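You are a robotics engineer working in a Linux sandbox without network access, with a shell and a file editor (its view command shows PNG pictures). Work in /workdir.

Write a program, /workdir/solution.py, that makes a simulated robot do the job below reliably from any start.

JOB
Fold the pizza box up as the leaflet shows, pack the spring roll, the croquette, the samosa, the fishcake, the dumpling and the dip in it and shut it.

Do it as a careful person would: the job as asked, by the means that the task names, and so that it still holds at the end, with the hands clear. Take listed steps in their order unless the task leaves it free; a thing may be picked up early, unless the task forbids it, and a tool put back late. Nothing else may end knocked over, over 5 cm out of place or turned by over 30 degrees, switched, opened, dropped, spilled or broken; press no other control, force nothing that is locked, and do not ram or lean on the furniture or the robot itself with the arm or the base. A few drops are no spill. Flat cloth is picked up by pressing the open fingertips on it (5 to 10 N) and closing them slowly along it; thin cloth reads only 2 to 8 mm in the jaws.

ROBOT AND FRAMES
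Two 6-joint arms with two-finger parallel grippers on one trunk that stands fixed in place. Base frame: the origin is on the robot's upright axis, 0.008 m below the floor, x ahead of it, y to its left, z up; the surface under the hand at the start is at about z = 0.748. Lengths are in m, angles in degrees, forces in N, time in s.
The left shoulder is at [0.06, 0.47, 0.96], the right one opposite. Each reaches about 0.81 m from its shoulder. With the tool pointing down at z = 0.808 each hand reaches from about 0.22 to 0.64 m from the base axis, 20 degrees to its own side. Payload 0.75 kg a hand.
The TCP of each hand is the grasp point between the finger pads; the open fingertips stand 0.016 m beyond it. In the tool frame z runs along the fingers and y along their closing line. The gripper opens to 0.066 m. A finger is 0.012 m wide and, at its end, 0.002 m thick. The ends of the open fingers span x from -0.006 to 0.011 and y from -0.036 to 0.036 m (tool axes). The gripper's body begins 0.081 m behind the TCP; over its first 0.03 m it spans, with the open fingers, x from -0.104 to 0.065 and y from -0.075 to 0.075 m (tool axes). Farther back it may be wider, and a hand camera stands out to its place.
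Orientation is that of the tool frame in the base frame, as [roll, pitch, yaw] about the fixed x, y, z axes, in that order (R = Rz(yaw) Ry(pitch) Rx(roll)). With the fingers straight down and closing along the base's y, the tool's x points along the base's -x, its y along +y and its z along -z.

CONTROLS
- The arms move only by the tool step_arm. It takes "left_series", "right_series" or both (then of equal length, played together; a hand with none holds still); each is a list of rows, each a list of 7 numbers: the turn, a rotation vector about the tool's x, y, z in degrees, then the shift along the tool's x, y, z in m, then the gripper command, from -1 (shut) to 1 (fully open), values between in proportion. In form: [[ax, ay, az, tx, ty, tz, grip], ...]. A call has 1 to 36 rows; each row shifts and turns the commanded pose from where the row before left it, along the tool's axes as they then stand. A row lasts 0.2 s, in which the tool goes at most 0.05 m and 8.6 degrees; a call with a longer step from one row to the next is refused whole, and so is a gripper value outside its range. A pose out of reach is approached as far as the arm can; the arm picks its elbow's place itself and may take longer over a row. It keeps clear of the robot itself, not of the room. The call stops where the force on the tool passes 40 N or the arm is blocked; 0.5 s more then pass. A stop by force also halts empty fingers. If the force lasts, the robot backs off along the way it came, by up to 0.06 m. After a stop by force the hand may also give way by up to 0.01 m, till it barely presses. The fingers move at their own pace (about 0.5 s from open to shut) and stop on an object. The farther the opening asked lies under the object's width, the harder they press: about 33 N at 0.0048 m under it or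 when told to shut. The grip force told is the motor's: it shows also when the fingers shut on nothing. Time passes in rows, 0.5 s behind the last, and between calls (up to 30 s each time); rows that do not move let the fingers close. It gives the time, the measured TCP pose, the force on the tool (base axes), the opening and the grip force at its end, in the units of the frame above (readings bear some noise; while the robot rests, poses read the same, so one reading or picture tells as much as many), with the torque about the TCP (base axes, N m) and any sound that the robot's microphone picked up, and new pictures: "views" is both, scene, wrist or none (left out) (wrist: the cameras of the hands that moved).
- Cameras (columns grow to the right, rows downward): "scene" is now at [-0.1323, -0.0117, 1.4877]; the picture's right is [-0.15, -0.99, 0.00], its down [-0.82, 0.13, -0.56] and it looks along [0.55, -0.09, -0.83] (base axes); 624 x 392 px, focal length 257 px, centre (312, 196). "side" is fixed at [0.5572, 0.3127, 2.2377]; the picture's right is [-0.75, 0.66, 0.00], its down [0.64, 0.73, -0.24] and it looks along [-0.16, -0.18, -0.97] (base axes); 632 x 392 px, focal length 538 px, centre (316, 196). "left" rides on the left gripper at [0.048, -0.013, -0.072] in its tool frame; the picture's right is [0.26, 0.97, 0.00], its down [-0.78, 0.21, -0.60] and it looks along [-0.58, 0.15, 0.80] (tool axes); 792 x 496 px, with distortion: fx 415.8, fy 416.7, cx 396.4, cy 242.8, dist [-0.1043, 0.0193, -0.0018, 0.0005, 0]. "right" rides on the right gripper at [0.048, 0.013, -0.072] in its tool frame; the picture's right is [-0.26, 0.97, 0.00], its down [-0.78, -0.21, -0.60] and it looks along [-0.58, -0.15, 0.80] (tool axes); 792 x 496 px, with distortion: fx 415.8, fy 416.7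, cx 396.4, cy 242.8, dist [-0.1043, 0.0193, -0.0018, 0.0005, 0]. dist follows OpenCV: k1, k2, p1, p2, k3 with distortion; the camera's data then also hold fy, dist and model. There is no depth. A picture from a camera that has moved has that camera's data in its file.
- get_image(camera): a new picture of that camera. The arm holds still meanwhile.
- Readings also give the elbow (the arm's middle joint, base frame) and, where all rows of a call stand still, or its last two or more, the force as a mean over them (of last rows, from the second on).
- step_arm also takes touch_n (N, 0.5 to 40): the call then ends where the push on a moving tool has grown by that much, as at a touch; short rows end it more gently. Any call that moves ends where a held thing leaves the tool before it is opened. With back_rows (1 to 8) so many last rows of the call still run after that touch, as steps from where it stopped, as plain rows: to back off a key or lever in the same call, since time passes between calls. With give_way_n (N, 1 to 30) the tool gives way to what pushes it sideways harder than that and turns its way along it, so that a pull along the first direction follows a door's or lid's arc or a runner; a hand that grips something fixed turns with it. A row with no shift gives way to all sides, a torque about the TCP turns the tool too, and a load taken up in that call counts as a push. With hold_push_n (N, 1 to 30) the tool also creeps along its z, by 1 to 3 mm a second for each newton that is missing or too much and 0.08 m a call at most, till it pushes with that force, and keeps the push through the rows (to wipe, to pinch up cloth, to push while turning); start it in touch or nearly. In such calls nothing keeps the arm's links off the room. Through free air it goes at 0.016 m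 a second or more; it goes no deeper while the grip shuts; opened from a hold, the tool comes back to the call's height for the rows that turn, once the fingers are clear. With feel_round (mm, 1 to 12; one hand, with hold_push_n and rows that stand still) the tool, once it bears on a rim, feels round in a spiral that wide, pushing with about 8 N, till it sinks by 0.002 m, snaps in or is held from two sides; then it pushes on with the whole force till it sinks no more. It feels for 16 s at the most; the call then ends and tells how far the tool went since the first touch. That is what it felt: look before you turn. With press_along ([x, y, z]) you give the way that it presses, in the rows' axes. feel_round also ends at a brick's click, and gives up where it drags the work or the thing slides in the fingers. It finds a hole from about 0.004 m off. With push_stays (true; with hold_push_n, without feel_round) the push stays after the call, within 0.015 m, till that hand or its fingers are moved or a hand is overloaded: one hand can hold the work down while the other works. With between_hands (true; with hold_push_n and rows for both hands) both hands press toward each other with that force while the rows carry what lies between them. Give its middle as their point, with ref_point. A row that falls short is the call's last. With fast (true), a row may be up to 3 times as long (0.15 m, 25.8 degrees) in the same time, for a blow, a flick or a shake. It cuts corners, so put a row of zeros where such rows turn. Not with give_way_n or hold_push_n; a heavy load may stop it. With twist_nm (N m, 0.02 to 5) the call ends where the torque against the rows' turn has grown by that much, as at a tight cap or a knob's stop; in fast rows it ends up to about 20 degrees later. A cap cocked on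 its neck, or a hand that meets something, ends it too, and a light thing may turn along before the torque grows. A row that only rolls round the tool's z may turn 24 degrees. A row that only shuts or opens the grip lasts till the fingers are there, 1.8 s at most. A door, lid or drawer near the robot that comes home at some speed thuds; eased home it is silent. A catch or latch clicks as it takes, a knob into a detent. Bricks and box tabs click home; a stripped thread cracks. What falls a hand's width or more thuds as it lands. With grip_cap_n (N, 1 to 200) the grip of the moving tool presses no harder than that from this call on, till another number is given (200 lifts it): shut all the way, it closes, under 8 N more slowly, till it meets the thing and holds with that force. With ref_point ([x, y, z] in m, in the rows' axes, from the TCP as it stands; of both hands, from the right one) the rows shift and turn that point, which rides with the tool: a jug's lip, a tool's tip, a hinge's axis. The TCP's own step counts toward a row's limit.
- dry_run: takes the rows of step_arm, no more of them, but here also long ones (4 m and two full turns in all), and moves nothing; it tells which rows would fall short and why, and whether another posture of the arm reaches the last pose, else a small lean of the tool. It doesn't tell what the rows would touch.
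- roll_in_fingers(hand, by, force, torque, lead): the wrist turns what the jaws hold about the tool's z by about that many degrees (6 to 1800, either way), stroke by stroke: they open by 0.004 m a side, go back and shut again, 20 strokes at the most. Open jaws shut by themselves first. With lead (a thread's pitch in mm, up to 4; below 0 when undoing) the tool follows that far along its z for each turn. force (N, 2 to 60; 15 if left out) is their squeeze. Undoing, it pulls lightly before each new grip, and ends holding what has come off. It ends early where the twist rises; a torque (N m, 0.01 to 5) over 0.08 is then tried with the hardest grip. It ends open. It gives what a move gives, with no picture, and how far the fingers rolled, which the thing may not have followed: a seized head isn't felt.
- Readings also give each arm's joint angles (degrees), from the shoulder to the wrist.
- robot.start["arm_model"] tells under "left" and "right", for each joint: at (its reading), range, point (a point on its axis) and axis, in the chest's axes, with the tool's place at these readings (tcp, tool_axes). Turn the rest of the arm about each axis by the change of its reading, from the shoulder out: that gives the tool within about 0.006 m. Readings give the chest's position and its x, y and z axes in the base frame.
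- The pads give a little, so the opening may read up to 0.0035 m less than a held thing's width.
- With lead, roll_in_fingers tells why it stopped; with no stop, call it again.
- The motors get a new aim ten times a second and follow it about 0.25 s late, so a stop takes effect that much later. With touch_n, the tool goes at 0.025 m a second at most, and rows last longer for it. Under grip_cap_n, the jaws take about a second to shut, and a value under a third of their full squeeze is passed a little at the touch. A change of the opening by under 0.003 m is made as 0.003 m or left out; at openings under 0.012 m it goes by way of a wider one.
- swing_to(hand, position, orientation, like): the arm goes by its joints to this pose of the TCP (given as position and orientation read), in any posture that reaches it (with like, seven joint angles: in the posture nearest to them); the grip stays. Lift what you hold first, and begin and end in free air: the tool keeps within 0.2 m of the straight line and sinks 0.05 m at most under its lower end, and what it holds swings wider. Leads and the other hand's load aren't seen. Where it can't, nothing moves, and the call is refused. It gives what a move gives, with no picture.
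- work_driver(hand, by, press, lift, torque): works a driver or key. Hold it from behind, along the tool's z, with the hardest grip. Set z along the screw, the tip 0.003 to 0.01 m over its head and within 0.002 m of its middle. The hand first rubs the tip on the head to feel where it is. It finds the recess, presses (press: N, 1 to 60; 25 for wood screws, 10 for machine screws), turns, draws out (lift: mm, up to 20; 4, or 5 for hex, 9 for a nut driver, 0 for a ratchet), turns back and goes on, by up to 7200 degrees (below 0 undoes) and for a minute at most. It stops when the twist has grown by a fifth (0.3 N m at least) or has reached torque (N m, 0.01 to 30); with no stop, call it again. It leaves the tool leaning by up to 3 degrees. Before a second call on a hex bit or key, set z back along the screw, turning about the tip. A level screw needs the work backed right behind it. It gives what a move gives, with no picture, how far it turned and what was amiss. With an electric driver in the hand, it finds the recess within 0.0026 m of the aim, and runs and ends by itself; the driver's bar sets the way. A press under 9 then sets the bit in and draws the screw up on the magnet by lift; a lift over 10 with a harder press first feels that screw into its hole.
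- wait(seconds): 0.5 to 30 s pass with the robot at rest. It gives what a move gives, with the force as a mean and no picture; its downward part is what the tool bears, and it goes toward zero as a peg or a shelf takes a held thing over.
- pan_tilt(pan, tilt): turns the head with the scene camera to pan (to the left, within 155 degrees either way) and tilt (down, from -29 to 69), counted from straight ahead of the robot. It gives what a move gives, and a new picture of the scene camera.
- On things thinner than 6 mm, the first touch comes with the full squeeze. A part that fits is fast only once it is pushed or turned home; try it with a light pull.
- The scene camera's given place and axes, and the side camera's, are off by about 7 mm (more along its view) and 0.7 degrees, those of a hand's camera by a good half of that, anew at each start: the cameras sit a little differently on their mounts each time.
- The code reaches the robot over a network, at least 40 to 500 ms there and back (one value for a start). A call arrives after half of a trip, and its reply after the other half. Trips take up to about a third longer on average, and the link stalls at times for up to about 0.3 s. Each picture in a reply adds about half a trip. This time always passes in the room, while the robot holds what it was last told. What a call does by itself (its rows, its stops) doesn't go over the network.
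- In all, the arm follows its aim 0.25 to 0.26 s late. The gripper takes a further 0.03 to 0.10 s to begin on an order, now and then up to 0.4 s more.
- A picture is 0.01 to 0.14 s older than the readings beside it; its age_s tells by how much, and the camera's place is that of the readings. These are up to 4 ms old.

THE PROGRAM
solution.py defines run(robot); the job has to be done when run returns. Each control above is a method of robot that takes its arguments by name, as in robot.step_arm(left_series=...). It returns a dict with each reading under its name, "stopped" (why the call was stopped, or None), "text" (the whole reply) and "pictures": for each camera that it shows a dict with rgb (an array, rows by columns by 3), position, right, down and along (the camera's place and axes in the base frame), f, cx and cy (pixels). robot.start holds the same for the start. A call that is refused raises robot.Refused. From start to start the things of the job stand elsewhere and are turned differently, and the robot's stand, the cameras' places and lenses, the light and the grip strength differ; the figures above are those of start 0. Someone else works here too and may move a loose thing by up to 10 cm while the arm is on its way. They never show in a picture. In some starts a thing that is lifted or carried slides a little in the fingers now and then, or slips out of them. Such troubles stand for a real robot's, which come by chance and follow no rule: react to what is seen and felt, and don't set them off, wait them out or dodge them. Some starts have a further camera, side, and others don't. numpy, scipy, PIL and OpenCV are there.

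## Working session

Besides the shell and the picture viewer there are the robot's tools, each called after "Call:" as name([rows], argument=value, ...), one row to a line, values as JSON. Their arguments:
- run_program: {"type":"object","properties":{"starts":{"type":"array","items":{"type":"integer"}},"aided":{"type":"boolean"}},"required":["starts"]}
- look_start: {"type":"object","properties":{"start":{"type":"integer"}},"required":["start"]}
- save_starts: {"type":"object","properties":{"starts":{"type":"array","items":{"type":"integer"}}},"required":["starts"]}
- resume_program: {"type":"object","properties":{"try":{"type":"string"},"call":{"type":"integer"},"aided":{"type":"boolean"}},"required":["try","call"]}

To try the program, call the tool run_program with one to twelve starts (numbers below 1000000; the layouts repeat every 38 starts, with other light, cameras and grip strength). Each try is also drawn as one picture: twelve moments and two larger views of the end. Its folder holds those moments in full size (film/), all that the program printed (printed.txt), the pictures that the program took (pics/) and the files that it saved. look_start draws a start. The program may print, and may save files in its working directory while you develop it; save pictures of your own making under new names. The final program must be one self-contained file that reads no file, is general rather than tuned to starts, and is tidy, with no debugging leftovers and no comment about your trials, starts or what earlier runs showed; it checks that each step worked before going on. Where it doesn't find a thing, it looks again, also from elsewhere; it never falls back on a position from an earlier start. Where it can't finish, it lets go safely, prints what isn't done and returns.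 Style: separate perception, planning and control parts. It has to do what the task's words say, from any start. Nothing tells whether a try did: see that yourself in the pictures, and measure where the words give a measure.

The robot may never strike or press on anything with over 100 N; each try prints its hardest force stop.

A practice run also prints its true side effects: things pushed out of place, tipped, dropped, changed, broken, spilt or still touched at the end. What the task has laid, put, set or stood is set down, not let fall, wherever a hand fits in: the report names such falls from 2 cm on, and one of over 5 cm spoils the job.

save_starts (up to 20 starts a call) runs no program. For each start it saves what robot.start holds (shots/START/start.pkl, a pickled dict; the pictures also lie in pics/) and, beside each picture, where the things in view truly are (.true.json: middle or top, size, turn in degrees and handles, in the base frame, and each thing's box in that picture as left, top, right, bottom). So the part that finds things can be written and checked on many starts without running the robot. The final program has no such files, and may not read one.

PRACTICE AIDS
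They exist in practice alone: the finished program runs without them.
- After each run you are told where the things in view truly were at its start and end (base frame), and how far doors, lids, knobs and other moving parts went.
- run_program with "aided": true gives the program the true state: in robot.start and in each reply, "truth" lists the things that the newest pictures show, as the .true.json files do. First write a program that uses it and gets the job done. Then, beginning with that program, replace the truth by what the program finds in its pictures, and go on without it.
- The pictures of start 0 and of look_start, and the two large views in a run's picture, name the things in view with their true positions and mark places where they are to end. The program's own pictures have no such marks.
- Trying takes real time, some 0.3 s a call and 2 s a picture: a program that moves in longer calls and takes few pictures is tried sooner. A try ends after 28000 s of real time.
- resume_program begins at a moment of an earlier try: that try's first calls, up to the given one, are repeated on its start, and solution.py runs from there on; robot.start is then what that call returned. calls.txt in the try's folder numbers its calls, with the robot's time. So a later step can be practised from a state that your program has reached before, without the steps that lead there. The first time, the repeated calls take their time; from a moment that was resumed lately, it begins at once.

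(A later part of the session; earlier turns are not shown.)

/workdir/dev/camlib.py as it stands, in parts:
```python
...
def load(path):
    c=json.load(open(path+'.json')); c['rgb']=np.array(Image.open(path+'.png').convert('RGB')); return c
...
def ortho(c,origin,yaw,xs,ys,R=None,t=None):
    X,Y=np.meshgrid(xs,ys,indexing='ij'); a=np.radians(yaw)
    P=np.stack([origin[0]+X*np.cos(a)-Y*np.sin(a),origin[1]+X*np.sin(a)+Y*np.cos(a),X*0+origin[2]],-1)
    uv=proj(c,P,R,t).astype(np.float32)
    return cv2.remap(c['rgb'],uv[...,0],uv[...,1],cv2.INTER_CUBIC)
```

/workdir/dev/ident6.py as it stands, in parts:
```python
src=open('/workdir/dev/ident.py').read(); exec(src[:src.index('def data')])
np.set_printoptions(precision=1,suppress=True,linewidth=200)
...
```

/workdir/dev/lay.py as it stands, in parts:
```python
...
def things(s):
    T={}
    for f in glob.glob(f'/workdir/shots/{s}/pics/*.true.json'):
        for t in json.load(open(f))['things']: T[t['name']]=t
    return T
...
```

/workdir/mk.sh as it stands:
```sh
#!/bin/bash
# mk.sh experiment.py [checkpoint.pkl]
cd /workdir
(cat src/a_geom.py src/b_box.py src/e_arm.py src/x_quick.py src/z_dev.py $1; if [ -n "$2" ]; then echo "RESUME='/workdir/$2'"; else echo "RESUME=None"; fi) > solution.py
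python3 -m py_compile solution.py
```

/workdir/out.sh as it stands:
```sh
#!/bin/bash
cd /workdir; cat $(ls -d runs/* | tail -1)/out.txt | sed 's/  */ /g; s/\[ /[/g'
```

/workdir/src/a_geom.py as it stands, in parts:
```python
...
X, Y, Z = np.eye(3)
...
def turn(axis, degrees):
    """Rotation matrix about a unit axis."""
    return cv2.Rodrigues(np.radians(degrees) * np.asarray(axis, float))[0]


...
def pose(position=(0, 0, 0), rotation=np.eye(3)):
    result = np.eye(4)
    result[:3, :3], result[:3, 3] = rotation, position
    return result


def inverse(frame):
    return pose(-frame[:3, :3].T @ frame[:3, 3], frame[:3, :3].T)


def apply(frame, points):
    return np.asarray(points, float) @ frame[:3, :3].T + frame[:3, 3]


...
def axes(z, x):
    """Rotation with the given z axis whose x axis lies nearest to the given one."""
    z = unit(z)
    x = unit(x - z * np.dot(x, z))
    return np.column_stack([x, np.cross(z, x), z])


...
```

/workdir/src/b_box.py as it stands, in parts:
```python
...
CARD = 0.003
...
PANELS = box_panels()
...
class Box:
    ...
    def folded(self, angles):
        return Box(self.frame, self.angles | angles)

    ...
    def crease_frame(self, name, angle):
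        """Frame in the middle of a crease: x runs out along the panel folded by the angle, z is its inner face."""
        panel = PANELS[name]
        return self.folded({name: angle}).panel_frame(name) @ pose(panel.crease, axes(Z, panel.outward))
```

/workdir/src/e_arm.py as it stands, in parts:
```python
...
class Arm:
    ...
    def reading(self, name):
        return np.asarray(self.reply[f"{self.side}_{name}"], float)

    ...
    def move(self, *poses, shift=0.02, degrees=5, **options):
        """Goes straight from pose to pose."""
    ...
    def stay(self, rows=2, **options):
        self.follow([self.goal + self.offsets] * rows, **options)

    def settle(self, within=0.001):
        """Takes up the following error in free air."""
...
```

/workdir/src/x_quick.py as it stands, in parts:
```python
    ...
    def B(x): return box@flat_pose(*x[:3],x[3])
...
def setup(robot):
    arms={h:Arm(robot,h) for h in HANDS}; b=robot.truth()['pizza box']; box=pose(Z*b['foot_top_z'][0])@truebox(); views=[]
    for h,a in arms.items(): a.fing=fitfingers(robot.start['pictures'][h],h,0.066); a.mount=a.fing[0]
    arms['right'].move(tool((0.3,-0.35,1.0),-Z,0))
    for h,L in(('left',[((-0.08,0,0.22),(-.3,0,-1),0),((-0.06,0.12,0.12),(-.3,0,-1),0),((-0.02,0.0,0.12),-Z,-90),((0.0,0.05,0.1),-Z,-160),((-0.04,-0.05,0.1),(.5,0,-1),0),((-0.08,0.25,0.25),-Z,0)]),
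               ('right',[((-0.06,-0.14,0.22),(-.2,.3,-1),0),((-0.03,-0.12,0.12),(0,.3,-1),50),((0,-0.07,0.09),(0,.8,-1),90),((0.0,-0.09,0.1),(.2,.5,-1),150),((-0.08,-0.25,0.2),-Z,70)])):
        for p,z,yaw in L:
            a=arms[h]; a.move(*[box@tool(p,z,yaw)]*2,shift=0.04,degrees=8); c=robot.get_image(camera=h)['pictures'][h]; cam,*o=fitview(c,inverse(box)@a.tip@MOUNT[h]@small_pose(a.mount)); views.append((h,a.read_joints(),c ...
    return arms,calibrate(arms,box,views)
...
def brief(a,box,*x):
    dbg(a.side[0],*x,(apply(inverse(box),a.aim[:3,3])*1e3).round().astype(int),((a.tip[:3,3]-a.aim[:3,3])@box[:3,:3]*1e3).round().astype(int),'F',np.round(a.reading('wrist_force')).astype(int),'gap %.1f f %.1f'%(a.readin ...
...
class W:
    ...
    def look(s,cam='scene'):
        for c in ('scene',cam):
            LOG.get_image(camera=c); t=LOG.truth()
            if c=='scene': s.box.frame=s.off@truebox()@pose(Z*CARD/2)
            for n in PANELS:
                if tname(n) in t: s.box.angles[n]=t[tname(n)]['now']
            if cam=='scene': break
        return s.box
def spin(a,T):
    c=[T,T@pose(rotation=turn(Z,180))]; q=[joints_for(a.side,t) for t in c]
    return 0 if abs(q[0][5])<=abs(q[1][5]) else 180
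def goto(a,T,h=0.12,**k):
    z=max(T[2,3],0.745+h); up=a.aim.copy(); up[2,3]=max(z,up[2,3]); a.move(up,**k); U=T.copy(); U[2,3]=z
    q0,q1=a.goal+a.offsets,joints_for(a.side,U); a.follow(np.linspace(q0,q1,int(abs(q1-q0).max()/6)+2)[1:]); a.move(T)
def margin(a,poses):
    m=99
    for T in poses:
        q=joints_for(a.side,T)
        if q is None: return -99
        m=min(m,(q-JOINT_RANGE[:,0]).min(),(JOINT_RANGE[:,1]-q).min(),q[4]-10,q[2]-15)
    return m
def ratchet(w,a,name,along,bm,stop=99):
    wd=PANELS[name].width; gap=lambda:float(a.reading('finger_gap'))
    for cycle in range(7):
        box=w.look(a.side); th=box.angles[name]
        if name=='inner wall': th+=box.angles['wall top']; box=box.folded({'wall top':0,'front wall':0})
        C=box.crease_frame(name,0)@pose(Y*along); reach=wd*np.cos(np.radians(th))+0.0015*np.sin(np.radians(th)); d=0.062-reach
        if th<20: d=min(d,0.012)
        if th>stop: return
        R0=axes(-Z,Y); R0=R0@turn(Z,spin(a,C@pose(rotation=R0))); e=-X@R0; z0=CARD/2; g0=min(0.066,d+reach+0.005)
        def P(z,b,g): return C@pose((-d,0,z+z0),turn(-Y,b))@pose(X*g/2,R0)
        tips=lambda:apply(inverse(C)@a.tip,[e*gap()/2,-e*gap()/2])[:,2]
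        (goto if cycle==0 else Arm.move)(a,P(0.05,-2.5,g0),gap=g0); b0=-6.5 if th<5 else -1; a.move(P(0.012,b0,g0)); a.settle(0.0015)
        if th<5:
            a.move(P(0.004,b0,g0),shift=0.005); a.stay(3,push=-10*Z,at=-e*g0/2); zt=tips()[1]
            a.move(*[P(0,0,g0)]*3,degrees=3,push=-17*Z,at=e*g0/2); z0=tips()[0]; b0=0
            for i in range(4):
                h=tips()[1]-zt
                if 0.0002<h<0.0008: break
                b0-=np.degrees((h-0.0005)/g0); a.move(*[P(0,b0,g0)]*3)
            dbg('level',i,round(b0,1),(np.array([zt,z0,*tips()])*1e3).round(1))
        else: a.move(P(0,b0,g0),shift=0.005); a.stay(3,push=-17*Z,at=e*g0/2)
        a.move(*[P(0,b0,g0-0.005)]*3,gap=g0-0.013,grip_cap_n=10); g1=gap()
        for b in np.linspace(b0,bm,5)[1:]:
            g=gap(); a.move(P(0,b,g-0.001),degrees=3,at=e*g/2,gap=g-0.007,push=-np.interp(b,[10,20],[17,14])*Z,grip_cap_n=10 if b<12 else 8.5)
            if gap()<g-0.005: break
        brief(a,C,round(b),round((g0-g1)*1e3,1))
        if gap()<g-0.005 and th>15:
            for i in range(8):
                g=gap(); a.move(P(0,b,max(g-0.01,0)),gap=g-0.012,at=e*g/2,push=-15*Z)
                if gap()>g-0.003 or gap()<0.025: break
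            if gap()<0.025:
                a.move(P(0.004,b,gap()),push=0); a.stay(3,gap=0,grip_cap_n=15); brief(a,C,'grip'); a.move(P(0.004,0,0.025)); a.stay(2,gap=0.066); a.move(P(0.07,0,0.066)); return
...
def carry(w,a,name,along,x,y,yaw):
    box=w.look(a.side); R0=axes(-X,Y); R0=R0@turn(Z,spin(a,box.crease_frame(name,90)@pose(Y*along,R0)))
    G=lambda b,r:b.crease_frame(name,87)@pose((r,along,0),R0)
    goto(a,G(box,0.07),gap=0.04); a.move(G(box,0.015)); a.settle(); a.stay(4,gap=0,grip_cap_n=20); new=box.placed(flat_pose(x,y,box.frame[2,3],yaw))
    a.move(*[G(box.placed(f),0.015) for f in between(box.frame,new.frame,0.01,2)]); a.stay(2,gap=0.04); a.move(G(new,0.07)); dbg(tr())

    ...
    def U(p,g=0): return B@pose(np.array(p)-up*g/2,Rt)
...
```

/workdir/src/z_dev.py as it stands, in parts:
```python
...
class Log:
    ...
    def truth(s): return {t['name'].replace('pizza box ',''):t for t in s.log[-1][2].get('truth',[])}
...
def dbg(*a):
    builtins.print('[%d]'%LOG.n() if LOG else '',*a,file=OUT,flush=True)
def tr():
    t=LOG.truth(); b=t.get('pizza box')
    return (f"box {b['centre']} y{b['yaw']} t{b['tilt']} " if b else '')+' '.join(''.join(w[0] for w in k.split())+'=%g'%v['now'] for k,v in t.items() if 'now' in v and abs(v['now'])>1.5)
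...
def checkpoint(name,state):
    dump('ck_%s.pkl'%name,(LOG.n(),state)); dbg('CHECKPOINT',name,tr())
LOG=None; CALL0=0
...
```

```bash
cd /workdir; cat > dev/e25.py <<'E'
def main(robot,w):
    a=w.arms['left']; name='far wing'; wd=PANELS[name].width; gap=lambda:float(a.reading('finger_gap'))
    for cyc,(cap,lat,pr) in enumerate(((10,0,17),(10,6,17),(14,6,17),(18,7,20))):
        box=w.look(a.side); C=box.crease_frame(name,0); d=0.015
        R0=axes(-Z,Y); R0=R0@turn(Z,spin(a,C@pose(rotation=R0))); e=-X@R0; z0=CARD/2; g0=0.064
        def P(z,b,g): return C@pose((-d,0,z+z0),turn(-Y,b))@pose(X*g/2,R0)
        tips=lambda:apply(inverse(C)@a.tip,[e*gap()/2,-e*gap()/2])
        goto(a,P(0.05,-2.5,g0),gap=g0); b0=-6.5; a.move(P(0.012,b0,g0)); a.settle(0.0015)
        a.move(P(0.004,b0,g0),shift=0.005); a.stay(3,push=-10*Z,at=-e*g0/2); zt=tips()[1,2]
        a.move(*[P(0,0,g0)]*3,degrees=3,push=-pr*Z-lat*C[:3,0],at=e*g0/2); z0=tips()[0,2]; b0=0
        for i in range(4):
            h=tips()[1,2]-zt
            if 0.0001<h<0.0006: break
            b0-=np.degrees((h-0.0003)/g0); a.move(*[P(0,b0,g0)]*3)
        def show(b):
            LOG.get_image(camera='left'); dbg(cap,lat,b,'ang',LOG.truth()['right lid wing']['now'],(tips()[:,::2].ravel()*1e3).round(1),'g%.1f f%.1f'%(gap()*1e3,a.reading('finger_force')),(a.reading('wrist_force')@C[:3,:3]).round(),a.reading('moment')@C[:3,1])
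        a.move(*[P(0,b0,g0-0.005)]*5,gap=g0-0.013,grip_cap_n=cap); show('shut %.1f'%(zt*1e3))
        for b in (-1,1,3,3,5,8,12):
            g=gap(); a.move(P(0,b,g),degrees=3,at=e*g/2); show(b)
            if a.reading('finger_force')<2: break
        a.move(P(0.003,b,gap()+0.002),gap=gap()+0.002,push=0); a.move(P(0.05,0,0.066),gap=0.066)
E
./mk.sh dev/e25.py runs/035_start8/ck_seat.pkl
```

```text
(no output)
```

Call:
resume_program(try="035_start8", call=610, aided=true)

```text
start 8: the program ran to its end; ended at 885 s after 114 calls; force stops 0; side effects: none; picture: runs/036_start8/film.png
truly, at the start (base frame, m): pizza box middle [0.416, 0.12, 0.745], turned -4.0 degrees; spring roll middle [0.392, -0.221, 0.765], turned -85.0 degrees; pizza box inside top [0.416, 0.122, 0.746], turned -4.0 degrees; croquette middle [0.461, -0.26, 0.766], turned -94.0 degrees; samosa middle [0.474, -0.174, 0.763], turned -79.0 degrees; fishcake middle [0.541, -0.264, 0.762], turned -89.0 degrees; dumpling middle [0.554, -0.179, 0.766], turned -97.0 degrees; dip middle [0.625, -0.218, 0.769], turned -74.0 degrees; pizza box left front ear middle [0.28, -0.002, 0.745], turned to -0.0 degrees (shut 90.0, open 0.0); pizza box left side middle [0.289, 0.13, 0.745], turned to 0.0 degrees (shut 90.0, open 0.0); pizza box front wall middle [0.406, -0.012, 0.745], turned to -0.0 degrees (shut 90.0, open 0.0); chopping board middle [0.51, -0.219, 0.748], turned -89.0 degrees; pizza box wall top middle [0.404, -0.04, 0.745], turned to -0.0 degrees (shut 90.0, open 0.0); pizza box inner wall middle [0.402, -0.069, 0.745], turned to 0.0 degrees (shut 90.0, open 0.0); pizza box left back ear middle [0.3, 0.261, 0.745], turned to 0.0 degrees (shut 90.0, open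 0.0); pizza box right front ear middle [0.533, -0.022, 0.745], turned to -0.0 degrees (shut 90.0, open 0.0)
truly, at the end (base frame, m): pizza box middle [0.385, 0.123, 0.745], turned 9.0 degrees; spring roll middle [0.392, -0.221, 0.765], turned -85.0 degrees; pizza box inside top [0.384, 0.125, 0.746], turned 9.0 degrees; croquette middle [0.461, -0.26, 0.766], turned -94.0 degrees; samosa middle [0.474, -0.174, 0.763], turned -79.0 degrees; fishcake middle [0.541, -0.264, 0.762], turned -89.0 degrees; dumpling middle [0.554, -0.179, 0.766], turned -97.0 degrees; dip middle [0.625, -0.218, 0.769], turned -74.0 degrees; pizza box right lid wing middle [0.459, 0.401, 0.746], turned to 4.0 degrees (shut 90.0, open 0.0); pizza box lid middle [0.344, 0.379, 0.745], turned to 0.0 degrees (shut 90.0, open 0.0); pizza box right back ear middle [0.441, 0.244, 0.771], turned to 75.3 degrees (shut 90.0, open 0.0); pizza box lid flap middle [0.325, 0.5, 0.745], turned to 0.1 degrees (shut 90.0, open 0.0); pizza box back wall middle [0.364, 0.254, 0.745], turned to -0.0 degrees (shut 90.0, open 0.0); pizza box left lid wing middle [0.228, 0.364, 0.745], turned to 0.2 degrees (shut 90.0, open 0.0); pizza box left back ear middle [0.293, 0.222, 0.771], turned to 71.1 degrees (shut 90.0, open 0.0); pizza box right side middle [0.485, 0.139, 0.77], turned to 88.9 degrees (shut 90.0, open 0.0)
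truly, parts that move: pizza box left front ear turns from 90 (shut) to 0 (open) degrees: -0 at the start, -0 to 89.6 on the way, 89.6 at the end; pizza box left side turns from 90 (shut) to 0 (open) degrees: 0 at the start, 0 to 88.9 on the way, 88.9 at the end; pizza box front wall turns from 90 (shut) to 0 (open) degrees: -0 at the start, -0 to 90 on the way, 89.5 at the end; pizza box wall top turns from 90 (shut) to 0 (open) degrees: -0 at the start, -0 to 84.6 on the way, 84.6 at the end; pizza box inner wall turns from 90 (shut) to 0 (open) degrees: 0 at the start, 0 to 109.7 on the way, 94.5 at the end; pizza box left back ear turns from 90 (shut) to 0 (open) degrees: 0 at the start, 0 to 71.1 on the way, 71.1 at the end; pizza box right front ear turns from 90 (shut) to 0 (open) degrees: -0 at the start, -0 to 90 on the way, 89.6 at the end; pizza box right side turns from 90 (shut) to 0 (open) degrees: 88.3 at the start, 88.3 to 88.9 on the way, 88.9 at the end
```

```bash
cd /workdir; ./out.sh | sed -E 's/([0-9]\.[0-9][0-9])[0-9]+/\1/g'
```

```text
[624] 10 0 shut -1.9 ang 0.4 [-12.8 1.1 45.2 -2. ] g58.1 f8.7 [1. -1. 19.] 0.42
[626] 10 0 -1 ang 3.2 [-12.8 1.1 45.3 0.2] g58.1 f8.5 [4. -1. 19.] 0.70
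[628] 10 0 1 ang 6.0 [-13. 1.1 44.8 2.1] g57.8 f8.1 [4. 0. 18.] 0.65
[630] 10 0 3 ang 8.4 [-12.7 1.1 45. 4. ] g57.8 f7.7 [4. -1. 18.] 0.75
[632] 10 0 3 ang 8.4 [-12.7 1.1 45. 4. ] g57.8 f7.8 [3. -0. 18.] 0.80
[634] 10 0 5 ang 11.3 [-12.9 1.2 44.5 6.3] g57.6 f8.6 [4. -1. 18.] 0.80
[636] 10 0 8 ang 0.0 [-12.7 1. 38.2 7.9] g51.4 f0.1 [2. -0. 18.] 0.55
[654] 10 6 shut -1.7 ang 0.6 [-16.4 1.7 44.2 -0.7] g60.7 f9.7 [7. 1. 20.] 0.37
[656] 10 6 -1 ang 1.9 [-16.5 1.7 44.2 0.1] g60.7 f8.8 [9. -0. 20.] 0.65
[658] 10 6 1 ang 4.4 [-16.4 1.6 44.1 1.9] g60.5 f9.2 [8. 1. 22.] 0.76
[660] 10 6 3 ang 7.4 [-16.4 1.7 44. 4.3] g60.5 f9.5 [9. 0. 20.] 0.75
[662] 10 6 3 ang 7.4 [-16.4 1.7 44. 4.3] g60.5 f8.6 [9. 1. 22.] 0.77
[664] 10 6 5 ang 9.6 [-16.2 1.7 43.9 6. ] g60.2 f8.2 [9. 1. 22.] 0.86
[666] 10 6 8 ang 0.1 [-16.3 1.6 33.8 7.7] g50.4 f0.1 [4. 2. 25.] 0.59
[680] 14 6 shut -1.5 ang 0.8 [-16.2 1.5 43.8 -1. ] g60.0 f12.8 [7. 1. 22.] 0.47
[682] 14 6 -1 ang 2.0 [-16.1 1.5 43.9 -0.1] g60.0 f12.4 [8. 0. 22.] 0.70
[684] 14 6 1 ang 4.6 [-16.1 1.4 43.9 1.7] g60.0 f12.3 [7. 0. 23.] 0.78
[686] 14 6 3 ang 7.6 [-15.9 1.7 43.8 4.1] g59.8 f11.4 [7. 2. 25.] 0.90
[688] 14 6 3 ang 7.6 [-16. 1.6 43.7 4.1] g59.8 f11.4 [7. 2. 25.] 0.90
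[690] 14 6 5 ang 10.7 [-16. 1.6 43.3 6.2] g59.5 f12.9 [7. 2. 24.] 0.64
[692] 14 6 8 ang 14.3 [-15.9 1.5 42.9 9. ] g59.3 f12.1 [7. 2. 25.] 0.93
[694] 14 6 12 ang 0.1 [-15.6 1.5 33.8 10.9] g50.2 f0.0 [4. 2. 27.] 0.69
[708] 18 7 shut -1.7 ang 0.1 [-15.5 1.5 42.5 -1.6] g58.1 f15.3 [9. -1. 24.] 0.43
[710] 18 7 -1 ang 2.2 [-15.4 1.6 42.4 -0. ] g57.8 f16.5 [10. -0. 24.] 0.66
[712] 18 7 1 ang 5.1 [-15.5 1.3 42.3 1.8] g57.8 f16.0 [10. -1. 24.] 0.73
[714] 18 7 3 ang 7.7 [-15.1 1.6 42.4 4. ] g57.6 f16.1 [10. -0. 26.] 0.82
[716] 18 7 3 ang 7.9 [-15.2 1.7 42.4 4.2] g57.6 f15.8 [11. -1. 23.] 0.77
[718] 18 7 5 ang 10.8 [-15.3 1.3 42.1 6.1] g57.6 f16.4 [10. -1. 27.] 0.88
[720] 18 7 8 ang 14.6 [-15. 1.5 41.6 8.8] g57.1 f14.9 [10. -1. 27.] 0.95
[722] 18 7 12 ang 20.1 [-15.1 1.3 40.6 12.7] g56.9 f15.6 [9. 0. 29.] 0.96
```

```bash
cd /workdir; cat dev/lay.py; cat dev/camlib.py | head -40
```

```text
import pickle,json,glob
exec(open('/workdir/src/a_geom.py').read())
exec(open('/workdir/src/x_quick.py').readline())
def things(s):
    T={}
    for f in glob.glob(f'/workdir/shots/{s}/pics/*.true.json'):
        for t in json.load(open(f))['things']: T[t['name']]=t
    return T
if __name__=='__main__':
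    ims=[]
    for s in range(38):
        T=things(s); im=np.full((200,300,3),255,np.uint8)
        px=lambda P:np.int32(np.c_[170-np.array(P)[:,1]*220,210-np.array(P)[:,0]*220]*16)
        def rect(t,c):
            a,b=t['size'][0]/2,t['size'][1]/2; cv2.polylines(im,[px(apply(flat_pose(*t['centre'],t['yaw']),[[a,b,0],[-a,b,0],[-a,-b,0],[a,-b,0]]))],True,c,1,16,4)
        H=np.array(HALF); poly=np.vstack([H,H[-2:0:-1]*[-1,1]]); b=T['pizza box']
        cv2.fillPoly(im,[px(apply(flat_pose(*b['centre'],b['yaw']),np.c_[poly,0*poly[:,0]]))],(120,180,230),16,4); rect(b,(0,0,0))
        for k,t in T.items():
            if 'size' in t and 'centre' in t and k!='pizza box': rect(t,(200,0,0))
        cv2.polylines(im,[px([[0.18,-1],[0.18,1]])],False,(0,0,255),1,16,4)
        for h in HANDS: cv2.circle(im,tuple(map(int,px([SHOULDER[h]])[0])),int(0.59*220*16),(0,160,0),1,16,4)
        cv2.putText(im,str(s),(3,15),0,0.5,(0,0,0)); im[0]=0; im[:,0]=0; ims.append(im)
        r=pickle.load(open(f'/workdir/shots/{s}/start.pkl','rb'))
        o=np.abs([r[h+'_orientation'] for h in HANDS])
        if np.abs(o-[180,0,180]).max()>2: print(s,o)
    ims+=[ims[0]*0]*2
    cv2.imwrite('/tmp/m.png',np.vstack([np.hstack(ims[i:i+5]) for i in range(0,40,5)]))
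import json,numpy as np,cv2
from PIL import Image
def load(path):
    c=json.load(open(path+'.json')); c['rgb']=np.array(Image.open(path+'.png').convert('RGB')); return c
def camR(c): return np.column_stack([c['right'],c['down'],c['along']])
def proj(c,P,R=None,t=None):
    R=camR(c) if R is None else R; t=np.array(c['position']) if t is None else t
    Q=(P-t)@R; z=np.maximum(Q[...,2],1e-4); x=Q[...,0]/z;y=Q[...,1]/z
    if 'dist' in c:
        k1,k2,p1,p2,k3=c['dist']; r2=np.minimum(x*x+y*y,9); g=1+k1*r2+k2*r2*r2
        x,y=x*g+2*p1*x*y+p2*(r2+2*x*x),y*g+p1*(r2+2*y*y)+2*p2*x*y
    return np.stack([c['f']*x+c['cx'],c.get('fy',c['f'])*y+c['cy']],-1)
def ortho(c,origin,yaw,xs,ys,R=None,t=None):
    X,Y=np.meshgrid(xs,ys,indexing='ij'); a=np.radians(yaw)
    P=np.stack([origin[0]+X*np.cos(a)-Y*np.sin(a),origin[1]+X*np.sin(a)+Y*np.cos(a),X*0+origin[2]],-1)
    uv=proj(c,P,R,t).astype(np.float32)
    return cv2.remap(c['rgb'],uv[...,0],uv[...,1],cv2.INTER_CUBIC)
```

```bash
cd /workdir; cat > dev/orthos.py <<'E'
import sys,os; sys.path.insert(0,'/workdir/dev')
from camlib import *
from lay import things
ims=[]
for s in range(int(sys.argv[1]),int(sys.argv[2])):
    b=things(s)['pizza box']; n='side' if os.path.exists(f'/workdir/shots/{s}/pics/000_side.png') else 'scene'
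    c=load(f'/workdir/shots/{s}/pics/000_{n}'); xs=np.arange(0.85,0.08,-0.0033); ys=np.arange(0.8,-0.5,-0.0033)
    im=ortho(c,(0,0,b['foot_top_z'][0]),0,xs,ys)[...,::-1].astype(float); im=np.clip(im*200/np.percentile(im,95),0,255).astype(np.uint8).copy()
    for x in (0.18,0.4,0.6): r=int((0.85-x)/0.0033); im[r,::4]=(0,0,255)
    im[::4,int(0.8/0.0033)]=(0,0,255)
    cv2.putText(im,f"{s} z{b['foot_top_z'][0]}",(3,15),0,0.5,(0,255,0),2); ims.append(im)
while len(ims)%4: ims.append(ims[0]*0)
cv2.imwrite('/tmp/m.png',np.vstack([np.hstack(ims[i:i+4]) for i in range(0,len(ims),4)]))
E
python3 dev/orthos.py 0 20; cp /tmp/m.png /tmp/m2.png; python3 dev/orthos.py 20 38
```

```text
(no output)
```

View /tmp/m2.png

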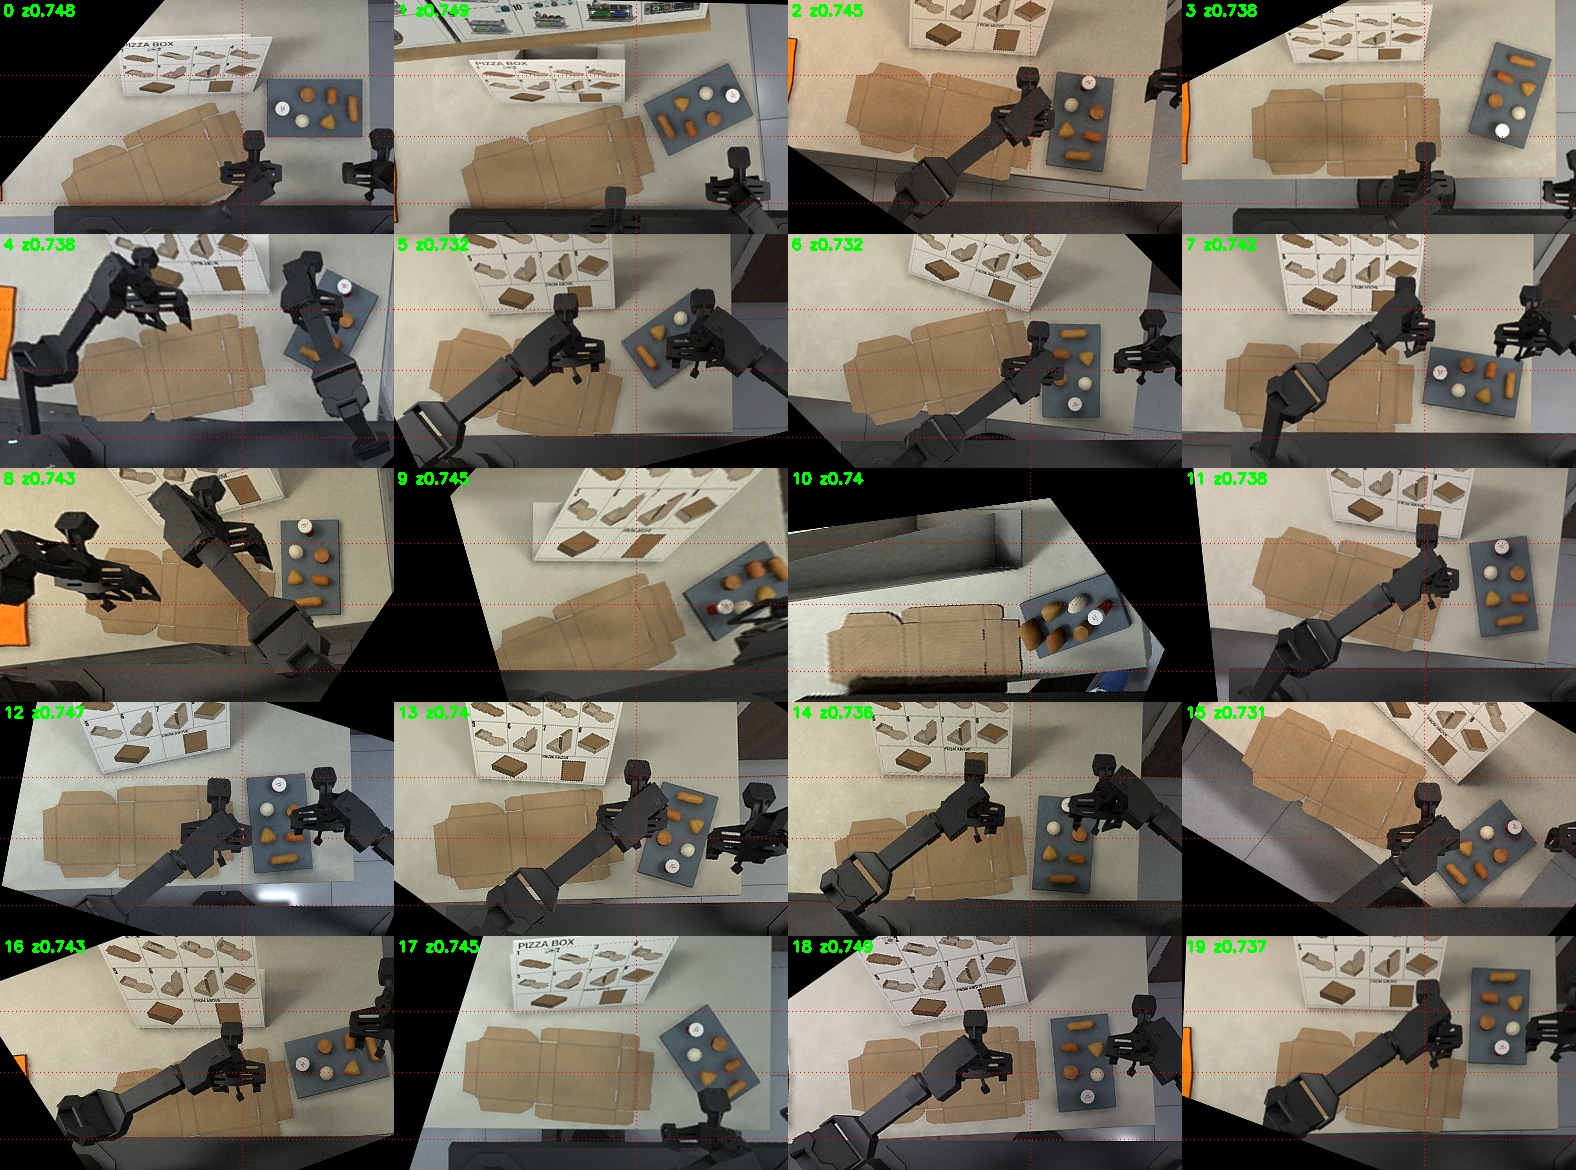

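View /tmp/m.png

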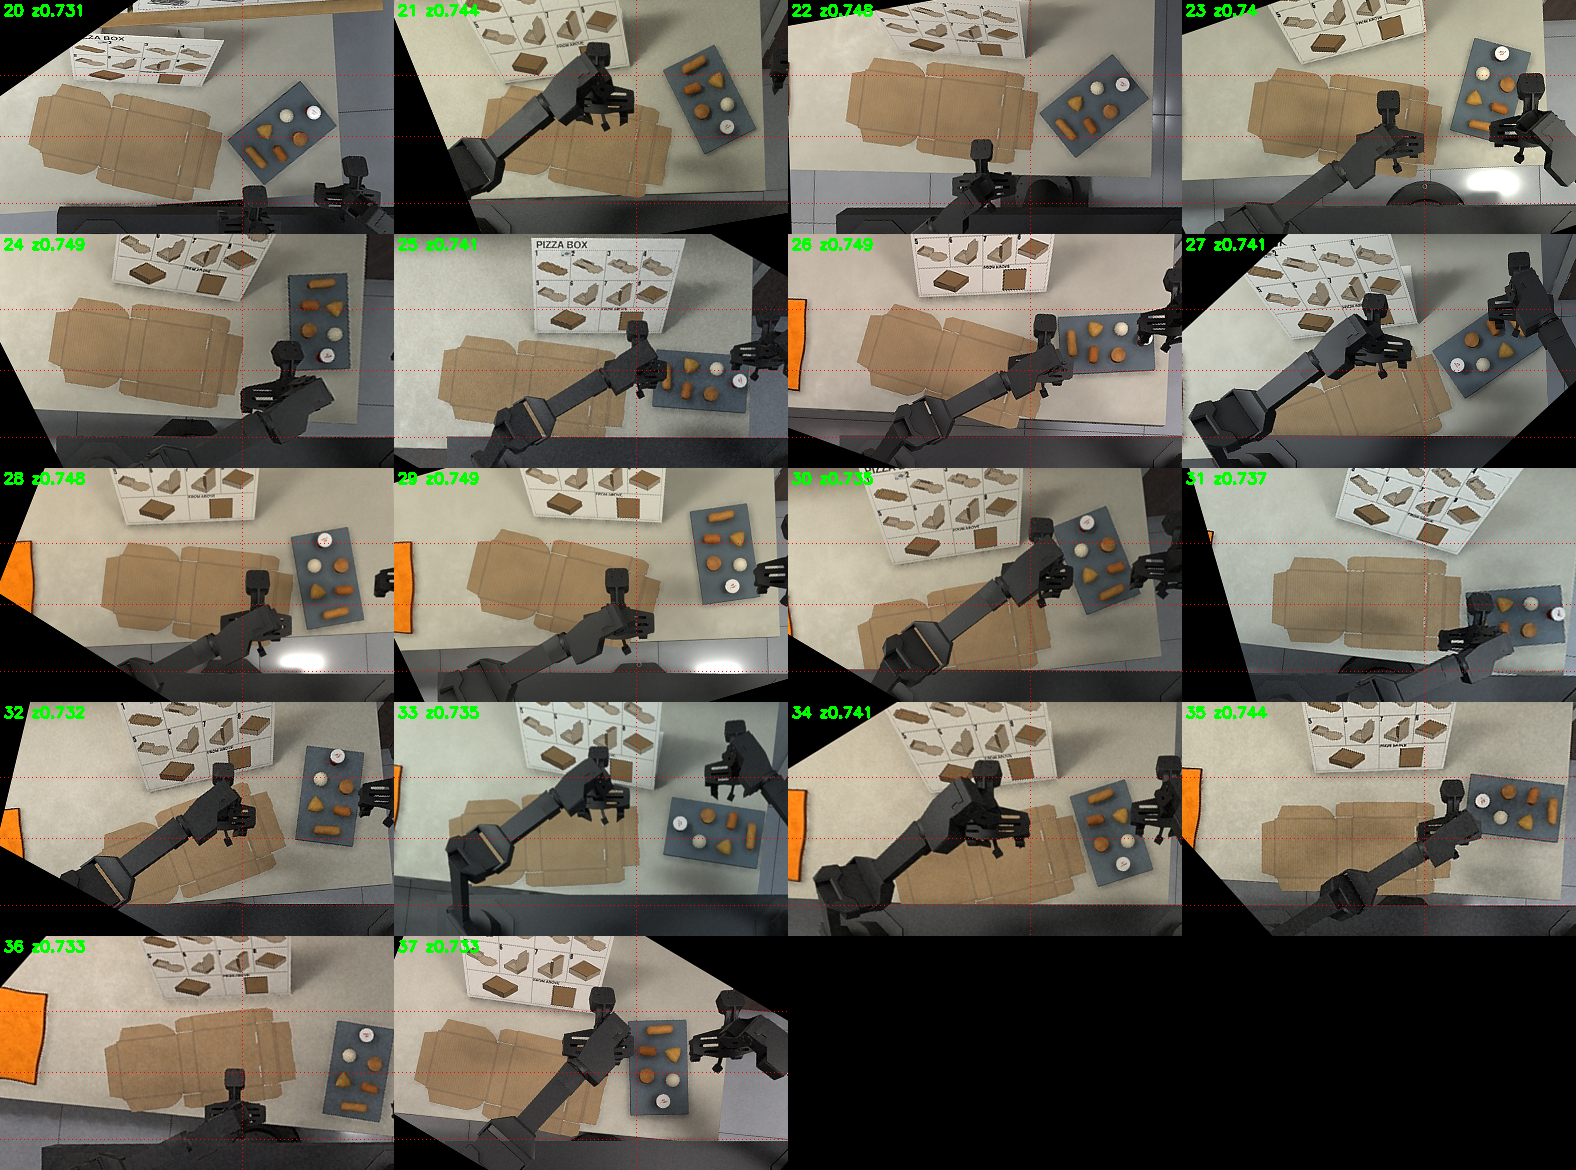

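```bash
cd /workdir; python3 - <<'E'
s=open('src/x_quick.py').read()
s=s.replace("degrees=3,push=-17*Z,at=e*g0/2)","degrees=3,push=-20*Z-5*C[:3,0],at=e*g0/2)").replace("gap=g0-0.013,grip_cap_n=10)","gap=g0-0.013,grip_cap_n=18 if th<10 else 10)")
s=s.replace("push=-np.interp(b,[10,20],[17,14])*Z,grip_cap_n=10 if b<12 else 8.5)","push=-np.interp(b,[15,30],[20 if th<10 else 17,14])*Z-5*C[:3,0]*(th<10),grip_cap_n=float(np.interp(b,[17,30],[18,14])) if th<10 else 9)").replace("d=min(d,0.012)","d=min(d,0.015)")
s+='''
def hold_tray(w,f=15):
    R=w.arms['right']; B=w.look('left').frame; Q=lambda h:B@pose((0,-0.1067+0.004,h),turn(X,45)@axes(-Z,-X)); goto(R,Q(0.065),gap=0); R.settle(); R.move(Q(0.054)); R.stay(3,push=-f*Z,at=(0,0,0))
def raise_lid(w,top):
    L=w.arms['left']; box=w.look('left'); B=box.frame; Rt=turn(X,-40)@axes(-Z,-X); Rt=Rt@turn(Z,spin(L,B@pose((0,0.4,0.02),Rt))); U=lambda y,z:B@pose((0,y,z),Rt)
    goto(L,U(0.415,0.03),gap=0,grip_cap_n=10); L.move(U(0.415,0.004)); L.settle(); L.move(U(0.39,0.004),shift=0.004)
    def on(t,s): return B@pose(apply(inverse(B)@box.folded({'back wall':min(t,90)}).crease_frame('lid',max(t-90,0)),(s,0,-0.002)),Rt)
    for t0,t1 in((2,30),(30,90),(90,top)):
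        L.move(*[on(t,np.interp(t,[2,20,60],[0.23,0.19,0.15])) for t in np.linspace(t0,t1,10)]); w.look('left'); brief(L,B,t1)
    L.move(*[on(t,0.15) for t in np.linspace(top,25,14)]); L.move(on(25,0.3)); w.look('left'); brief(L,B)
def wing(w,name,top,holds):
    a=w.arms['left']; box=w.look(a.side); up=np.sign(box.crease_frame(name,0)[2,1]); z=-up*Y*np.cos(.35)-X*np.sin(.35)
    G=lambda th,h,R=None:box.crease_frame(name,th)@pose((0.031,up*0.053,0),R0 if R is None else R)@pose(-Z*h)
    c=[(margin(a,[G(t,0,R) for t in range(0,top+1,10)]),R) for R in(axes(z,X),axes(z,-X))]; dbg([m for m,_ in c]); R0=max(c,key=lambda v:v[0])[1]
    goto(a,G(0,0.05),h=0.36,gap=0.04); a.move(G(0,0)); a.settle(); a.stay(4,gap=0,grip_cap_n=25); LOG.get_image(camera=a.side); brief(a,box.frame,'grip')
    for hold in holds:
        a.move(*[G(t,0) for t in np.linspace(box.angles[name],top,24)],degrees=8); LOG.get_image(camera=a.side); brief(a,box.frame,'top',tr()[:34])
        for i in range(0,hold,30): LOG.wait(seconds=min(30,hold-i))
        a.move(*[G(t,0) for t in np.linspace(top,85,10)],degrees=8); a.stay(3,gap=0.035); box=w.look('left'); brief(a,box.frame,'rest',hold)
        if hold!=holds[-1]: a.stay(4,gap=0)
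    a.move(G(85,0.06))
'''
open('src/x_quick.py','w').write(s)
E
cat > dev/e26.py <<'E'
def main(robot,w):
    L=w.arms['left']; carry(w,L,'near side',0.0,0.40,0.14,0)
    ratchet(w,L,'lid flap',0,35,stop=12); hold_tray(w); raise_lid(w,135); checkpoint('up',w)
    wing(w,'far wing',150,(5,25,60,120)); wing(w,'near wing',150,(60,)); checkpoint('wings',w)
E
./mk.sh dev/e26.py runs/035_start8/ck_seat.pkl
```

```text
(no output)
```

Call:
resume_program(try="035_start8", call=610, aided=true)

```text
start 8: the program ran to its end; ended at 872 s after 69 calls; force stops 0; side effects: pizza box roll is still touched; picture: runs/037_start8/film.png
truly, at the start (base frame, m): pizza box middle [0.416, 0.12, 0.745], turned -4.0 degrees; spring roll middle [0.392, -0.221, 0.765], turned -85.0 degrees; pizza box inside top [0.416, 0.122, 0.746], turned -4.0 degrees; croquette middle [0.461, -0.26, 0.766], turned -94.0 degrees; samosa middle [0.474, -0.174, 0.763], turned -79.0 degrees; fishcake middle [0.541, -0.264, 0.762], turned -89.0 degrees; dumpling middle [0.554, -0.179, 0.766], turned -97.0 degrees; dip middle [0.625, -0.218, 0.769], turned -74.0 degrees; pizza box left front ear middle [0.28, -0.002, 0.745], turned to -0.0 degrees (shut 90.0, open 0.0); pizza box left side middle [0.289, 0.13, 0.745], turned to 0.0 degrees (shut 90.0, open 0.0); pizza box front wall middle [0.406, -0.012, 0.745], turned to -0.0 degrees (shut 90.0, open 0.0); chopping board middle [0.51, -0.219, 0.748], turned -89.0 degrees; pizza box wall top middle [0.404, -0.04, 0.745], turned to -0.0 degrees (shut 90.0, open 0.0); pizza box inner wall middle [0.402, -0.069, 0.745], turned to 0.0 degrees (shut 90.0, open 0.0); pizza box left back ear middle [0.3, 0.261, 0.745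], turned to 0.0 degrees (shut 90.0, open 0.0); pizza box right front ear middle [0.533, -0.022, 0.745], turned to -0.0 degrees (shut 90.0, open 0.0)
truly, at the end (base frame, m): pizza box middle [0.397, 0.132, 0.745], turned 1.0 degrees; spring roll middle [0.392, -0.221, 0.765], turned -85.0 degrees; pizza box inside top [0.397, 0.134, 0.746], turned 1.0 degrees; croquette middle [0.461, -0.26, 0.766], turned -94.0 degrees; samosa middle [0.474, -0.174, 0.763], turned -79.0 degrees; fishcake middle [0.541, -0.264, 0.762], turned -89.0 degrees; dumpling middle [0.554, -0.179, 0.766], turned -97.0 degrees; dip middle [0.625, -0.218, 0.769], turned -74.0 degrees; pizza box wall top middle [0.399, 0.03, 0.796], turned to 85.0 degrees (shut 90.0, open 0.0); pizza box front wall middle [0.399, 0.026, 0.77], turned to 90.5 degrees (shut 90.0, open 0.0); pizza box inner wall middle [0.398, 0.033, 0.771], turned to 94.2 degrees (shut 90.0, open 0.0); pizza box right front ear middle [0.471, 0.031, 0.771], turned to 90.8 degrees (shut 90.0, open 0.0); pizza box right side middle [0.499, 0.134, 0.77], turned to 89.0 degrees (shut 90.0, open 0.0); pizza box left side middle [0.295, 0.13, 0.77], turned to 89.0 degrees (shut 90.0, open 0.0); pizza box right back ear middle [0.469, 0.244, 0.771], turned to 75.3 degrees (shut 90.0, open 0.0); pizza box left back ear middle [0.32, 0.243, 0.771], turned to 71.1 degrees (shut 90.0, open 0.0)
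truly, parts that move: pizza box left front ear turns from 90 (shut) to 0 (open) degrees: -0 at the start, -0 to 89.6 on the way, 89.6 at the end; pizza box left side turns from 90 (shut) to 0 (open) degrees: 0 at the start, 0 to 89 on the way, 89 at the end; pizza box front wall turns from 90 (shut) to 0 (open) degrees: -0 at the start, -0 to 90.5 on the way, 90.5 at the end; pizza box wall top turns from 90 (shut) to 0 (open) degrees: -0 at the start, -0 to 85 on the way, 85 at the end; pizza box inner wall turns from 90 (shut) to 0 (open) degrees: 0 at the start, 0 to 94.5 on the way, 94.2 at the end; pizza box left back ear turns from 90 (shut) to 0 (open) degrees: 0 at the start, 0 to 71.1 on the way, 71.1 at the end; pizza box right front ear turns from 90 (shut) to 0 (open) degrees: -0 at the start, -0 to 90.8 on the way, 90.8 at the end; pizza box back wall turns from 90 (shut) to 0 (open) degrees: 0 at the start, -0.1 to 0.1 on the way, -0 at the end
```

```bash
cd /workdir; ./out.sh | sed -E 's/ (lfe|rfe|ls|rs|fw|wt|iw)=[0-9.]+//g'
```

```text
[621] box [0.396, 0.139, 0.745] y1.0 t0 lbe=71.1
[632] level 1 -2.5 [-2.5 0.7 0.6 -2.1]
[637] l 35 4.9 [6 0 15] [6 -3 0] F [-2 8 20] gap 47.0 f 7.1 0 lf=44.9 lbe=71.1 rbe=75.3
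[666] l 30 [0 308 114] [-1 1 -2] F [5 2 -3] gap 0.0 f 0.0 0 lf=46.9
[669] l 90 [0 109 201] [-4 3 -4] F [-5 2 -1] gap 0.0 f 0.0 0 lbe=71.1 rbe=75.3
[672] l 135 [0 2 159] [-2 2 -1] F [-5 4 0] gap 0.0 f 0.1 0 rbe=75.3 lbe=71.1
[676] l [-1 426 147] [-4 -1 -4] F [-2 -4 1] gap 0.0 f 0.2 0 lf=46.9
[676] CHECKPOINT up box [0.397, 0.132, 0.745] y1.0 t0 lf=46.9
[678] [-99, -99]
[679] EXC [('main', 571), ('wing', 516), ('goto', 412)] TypeError("unsupported operand type(s) for -: 'NoneType' and 'float'")
```

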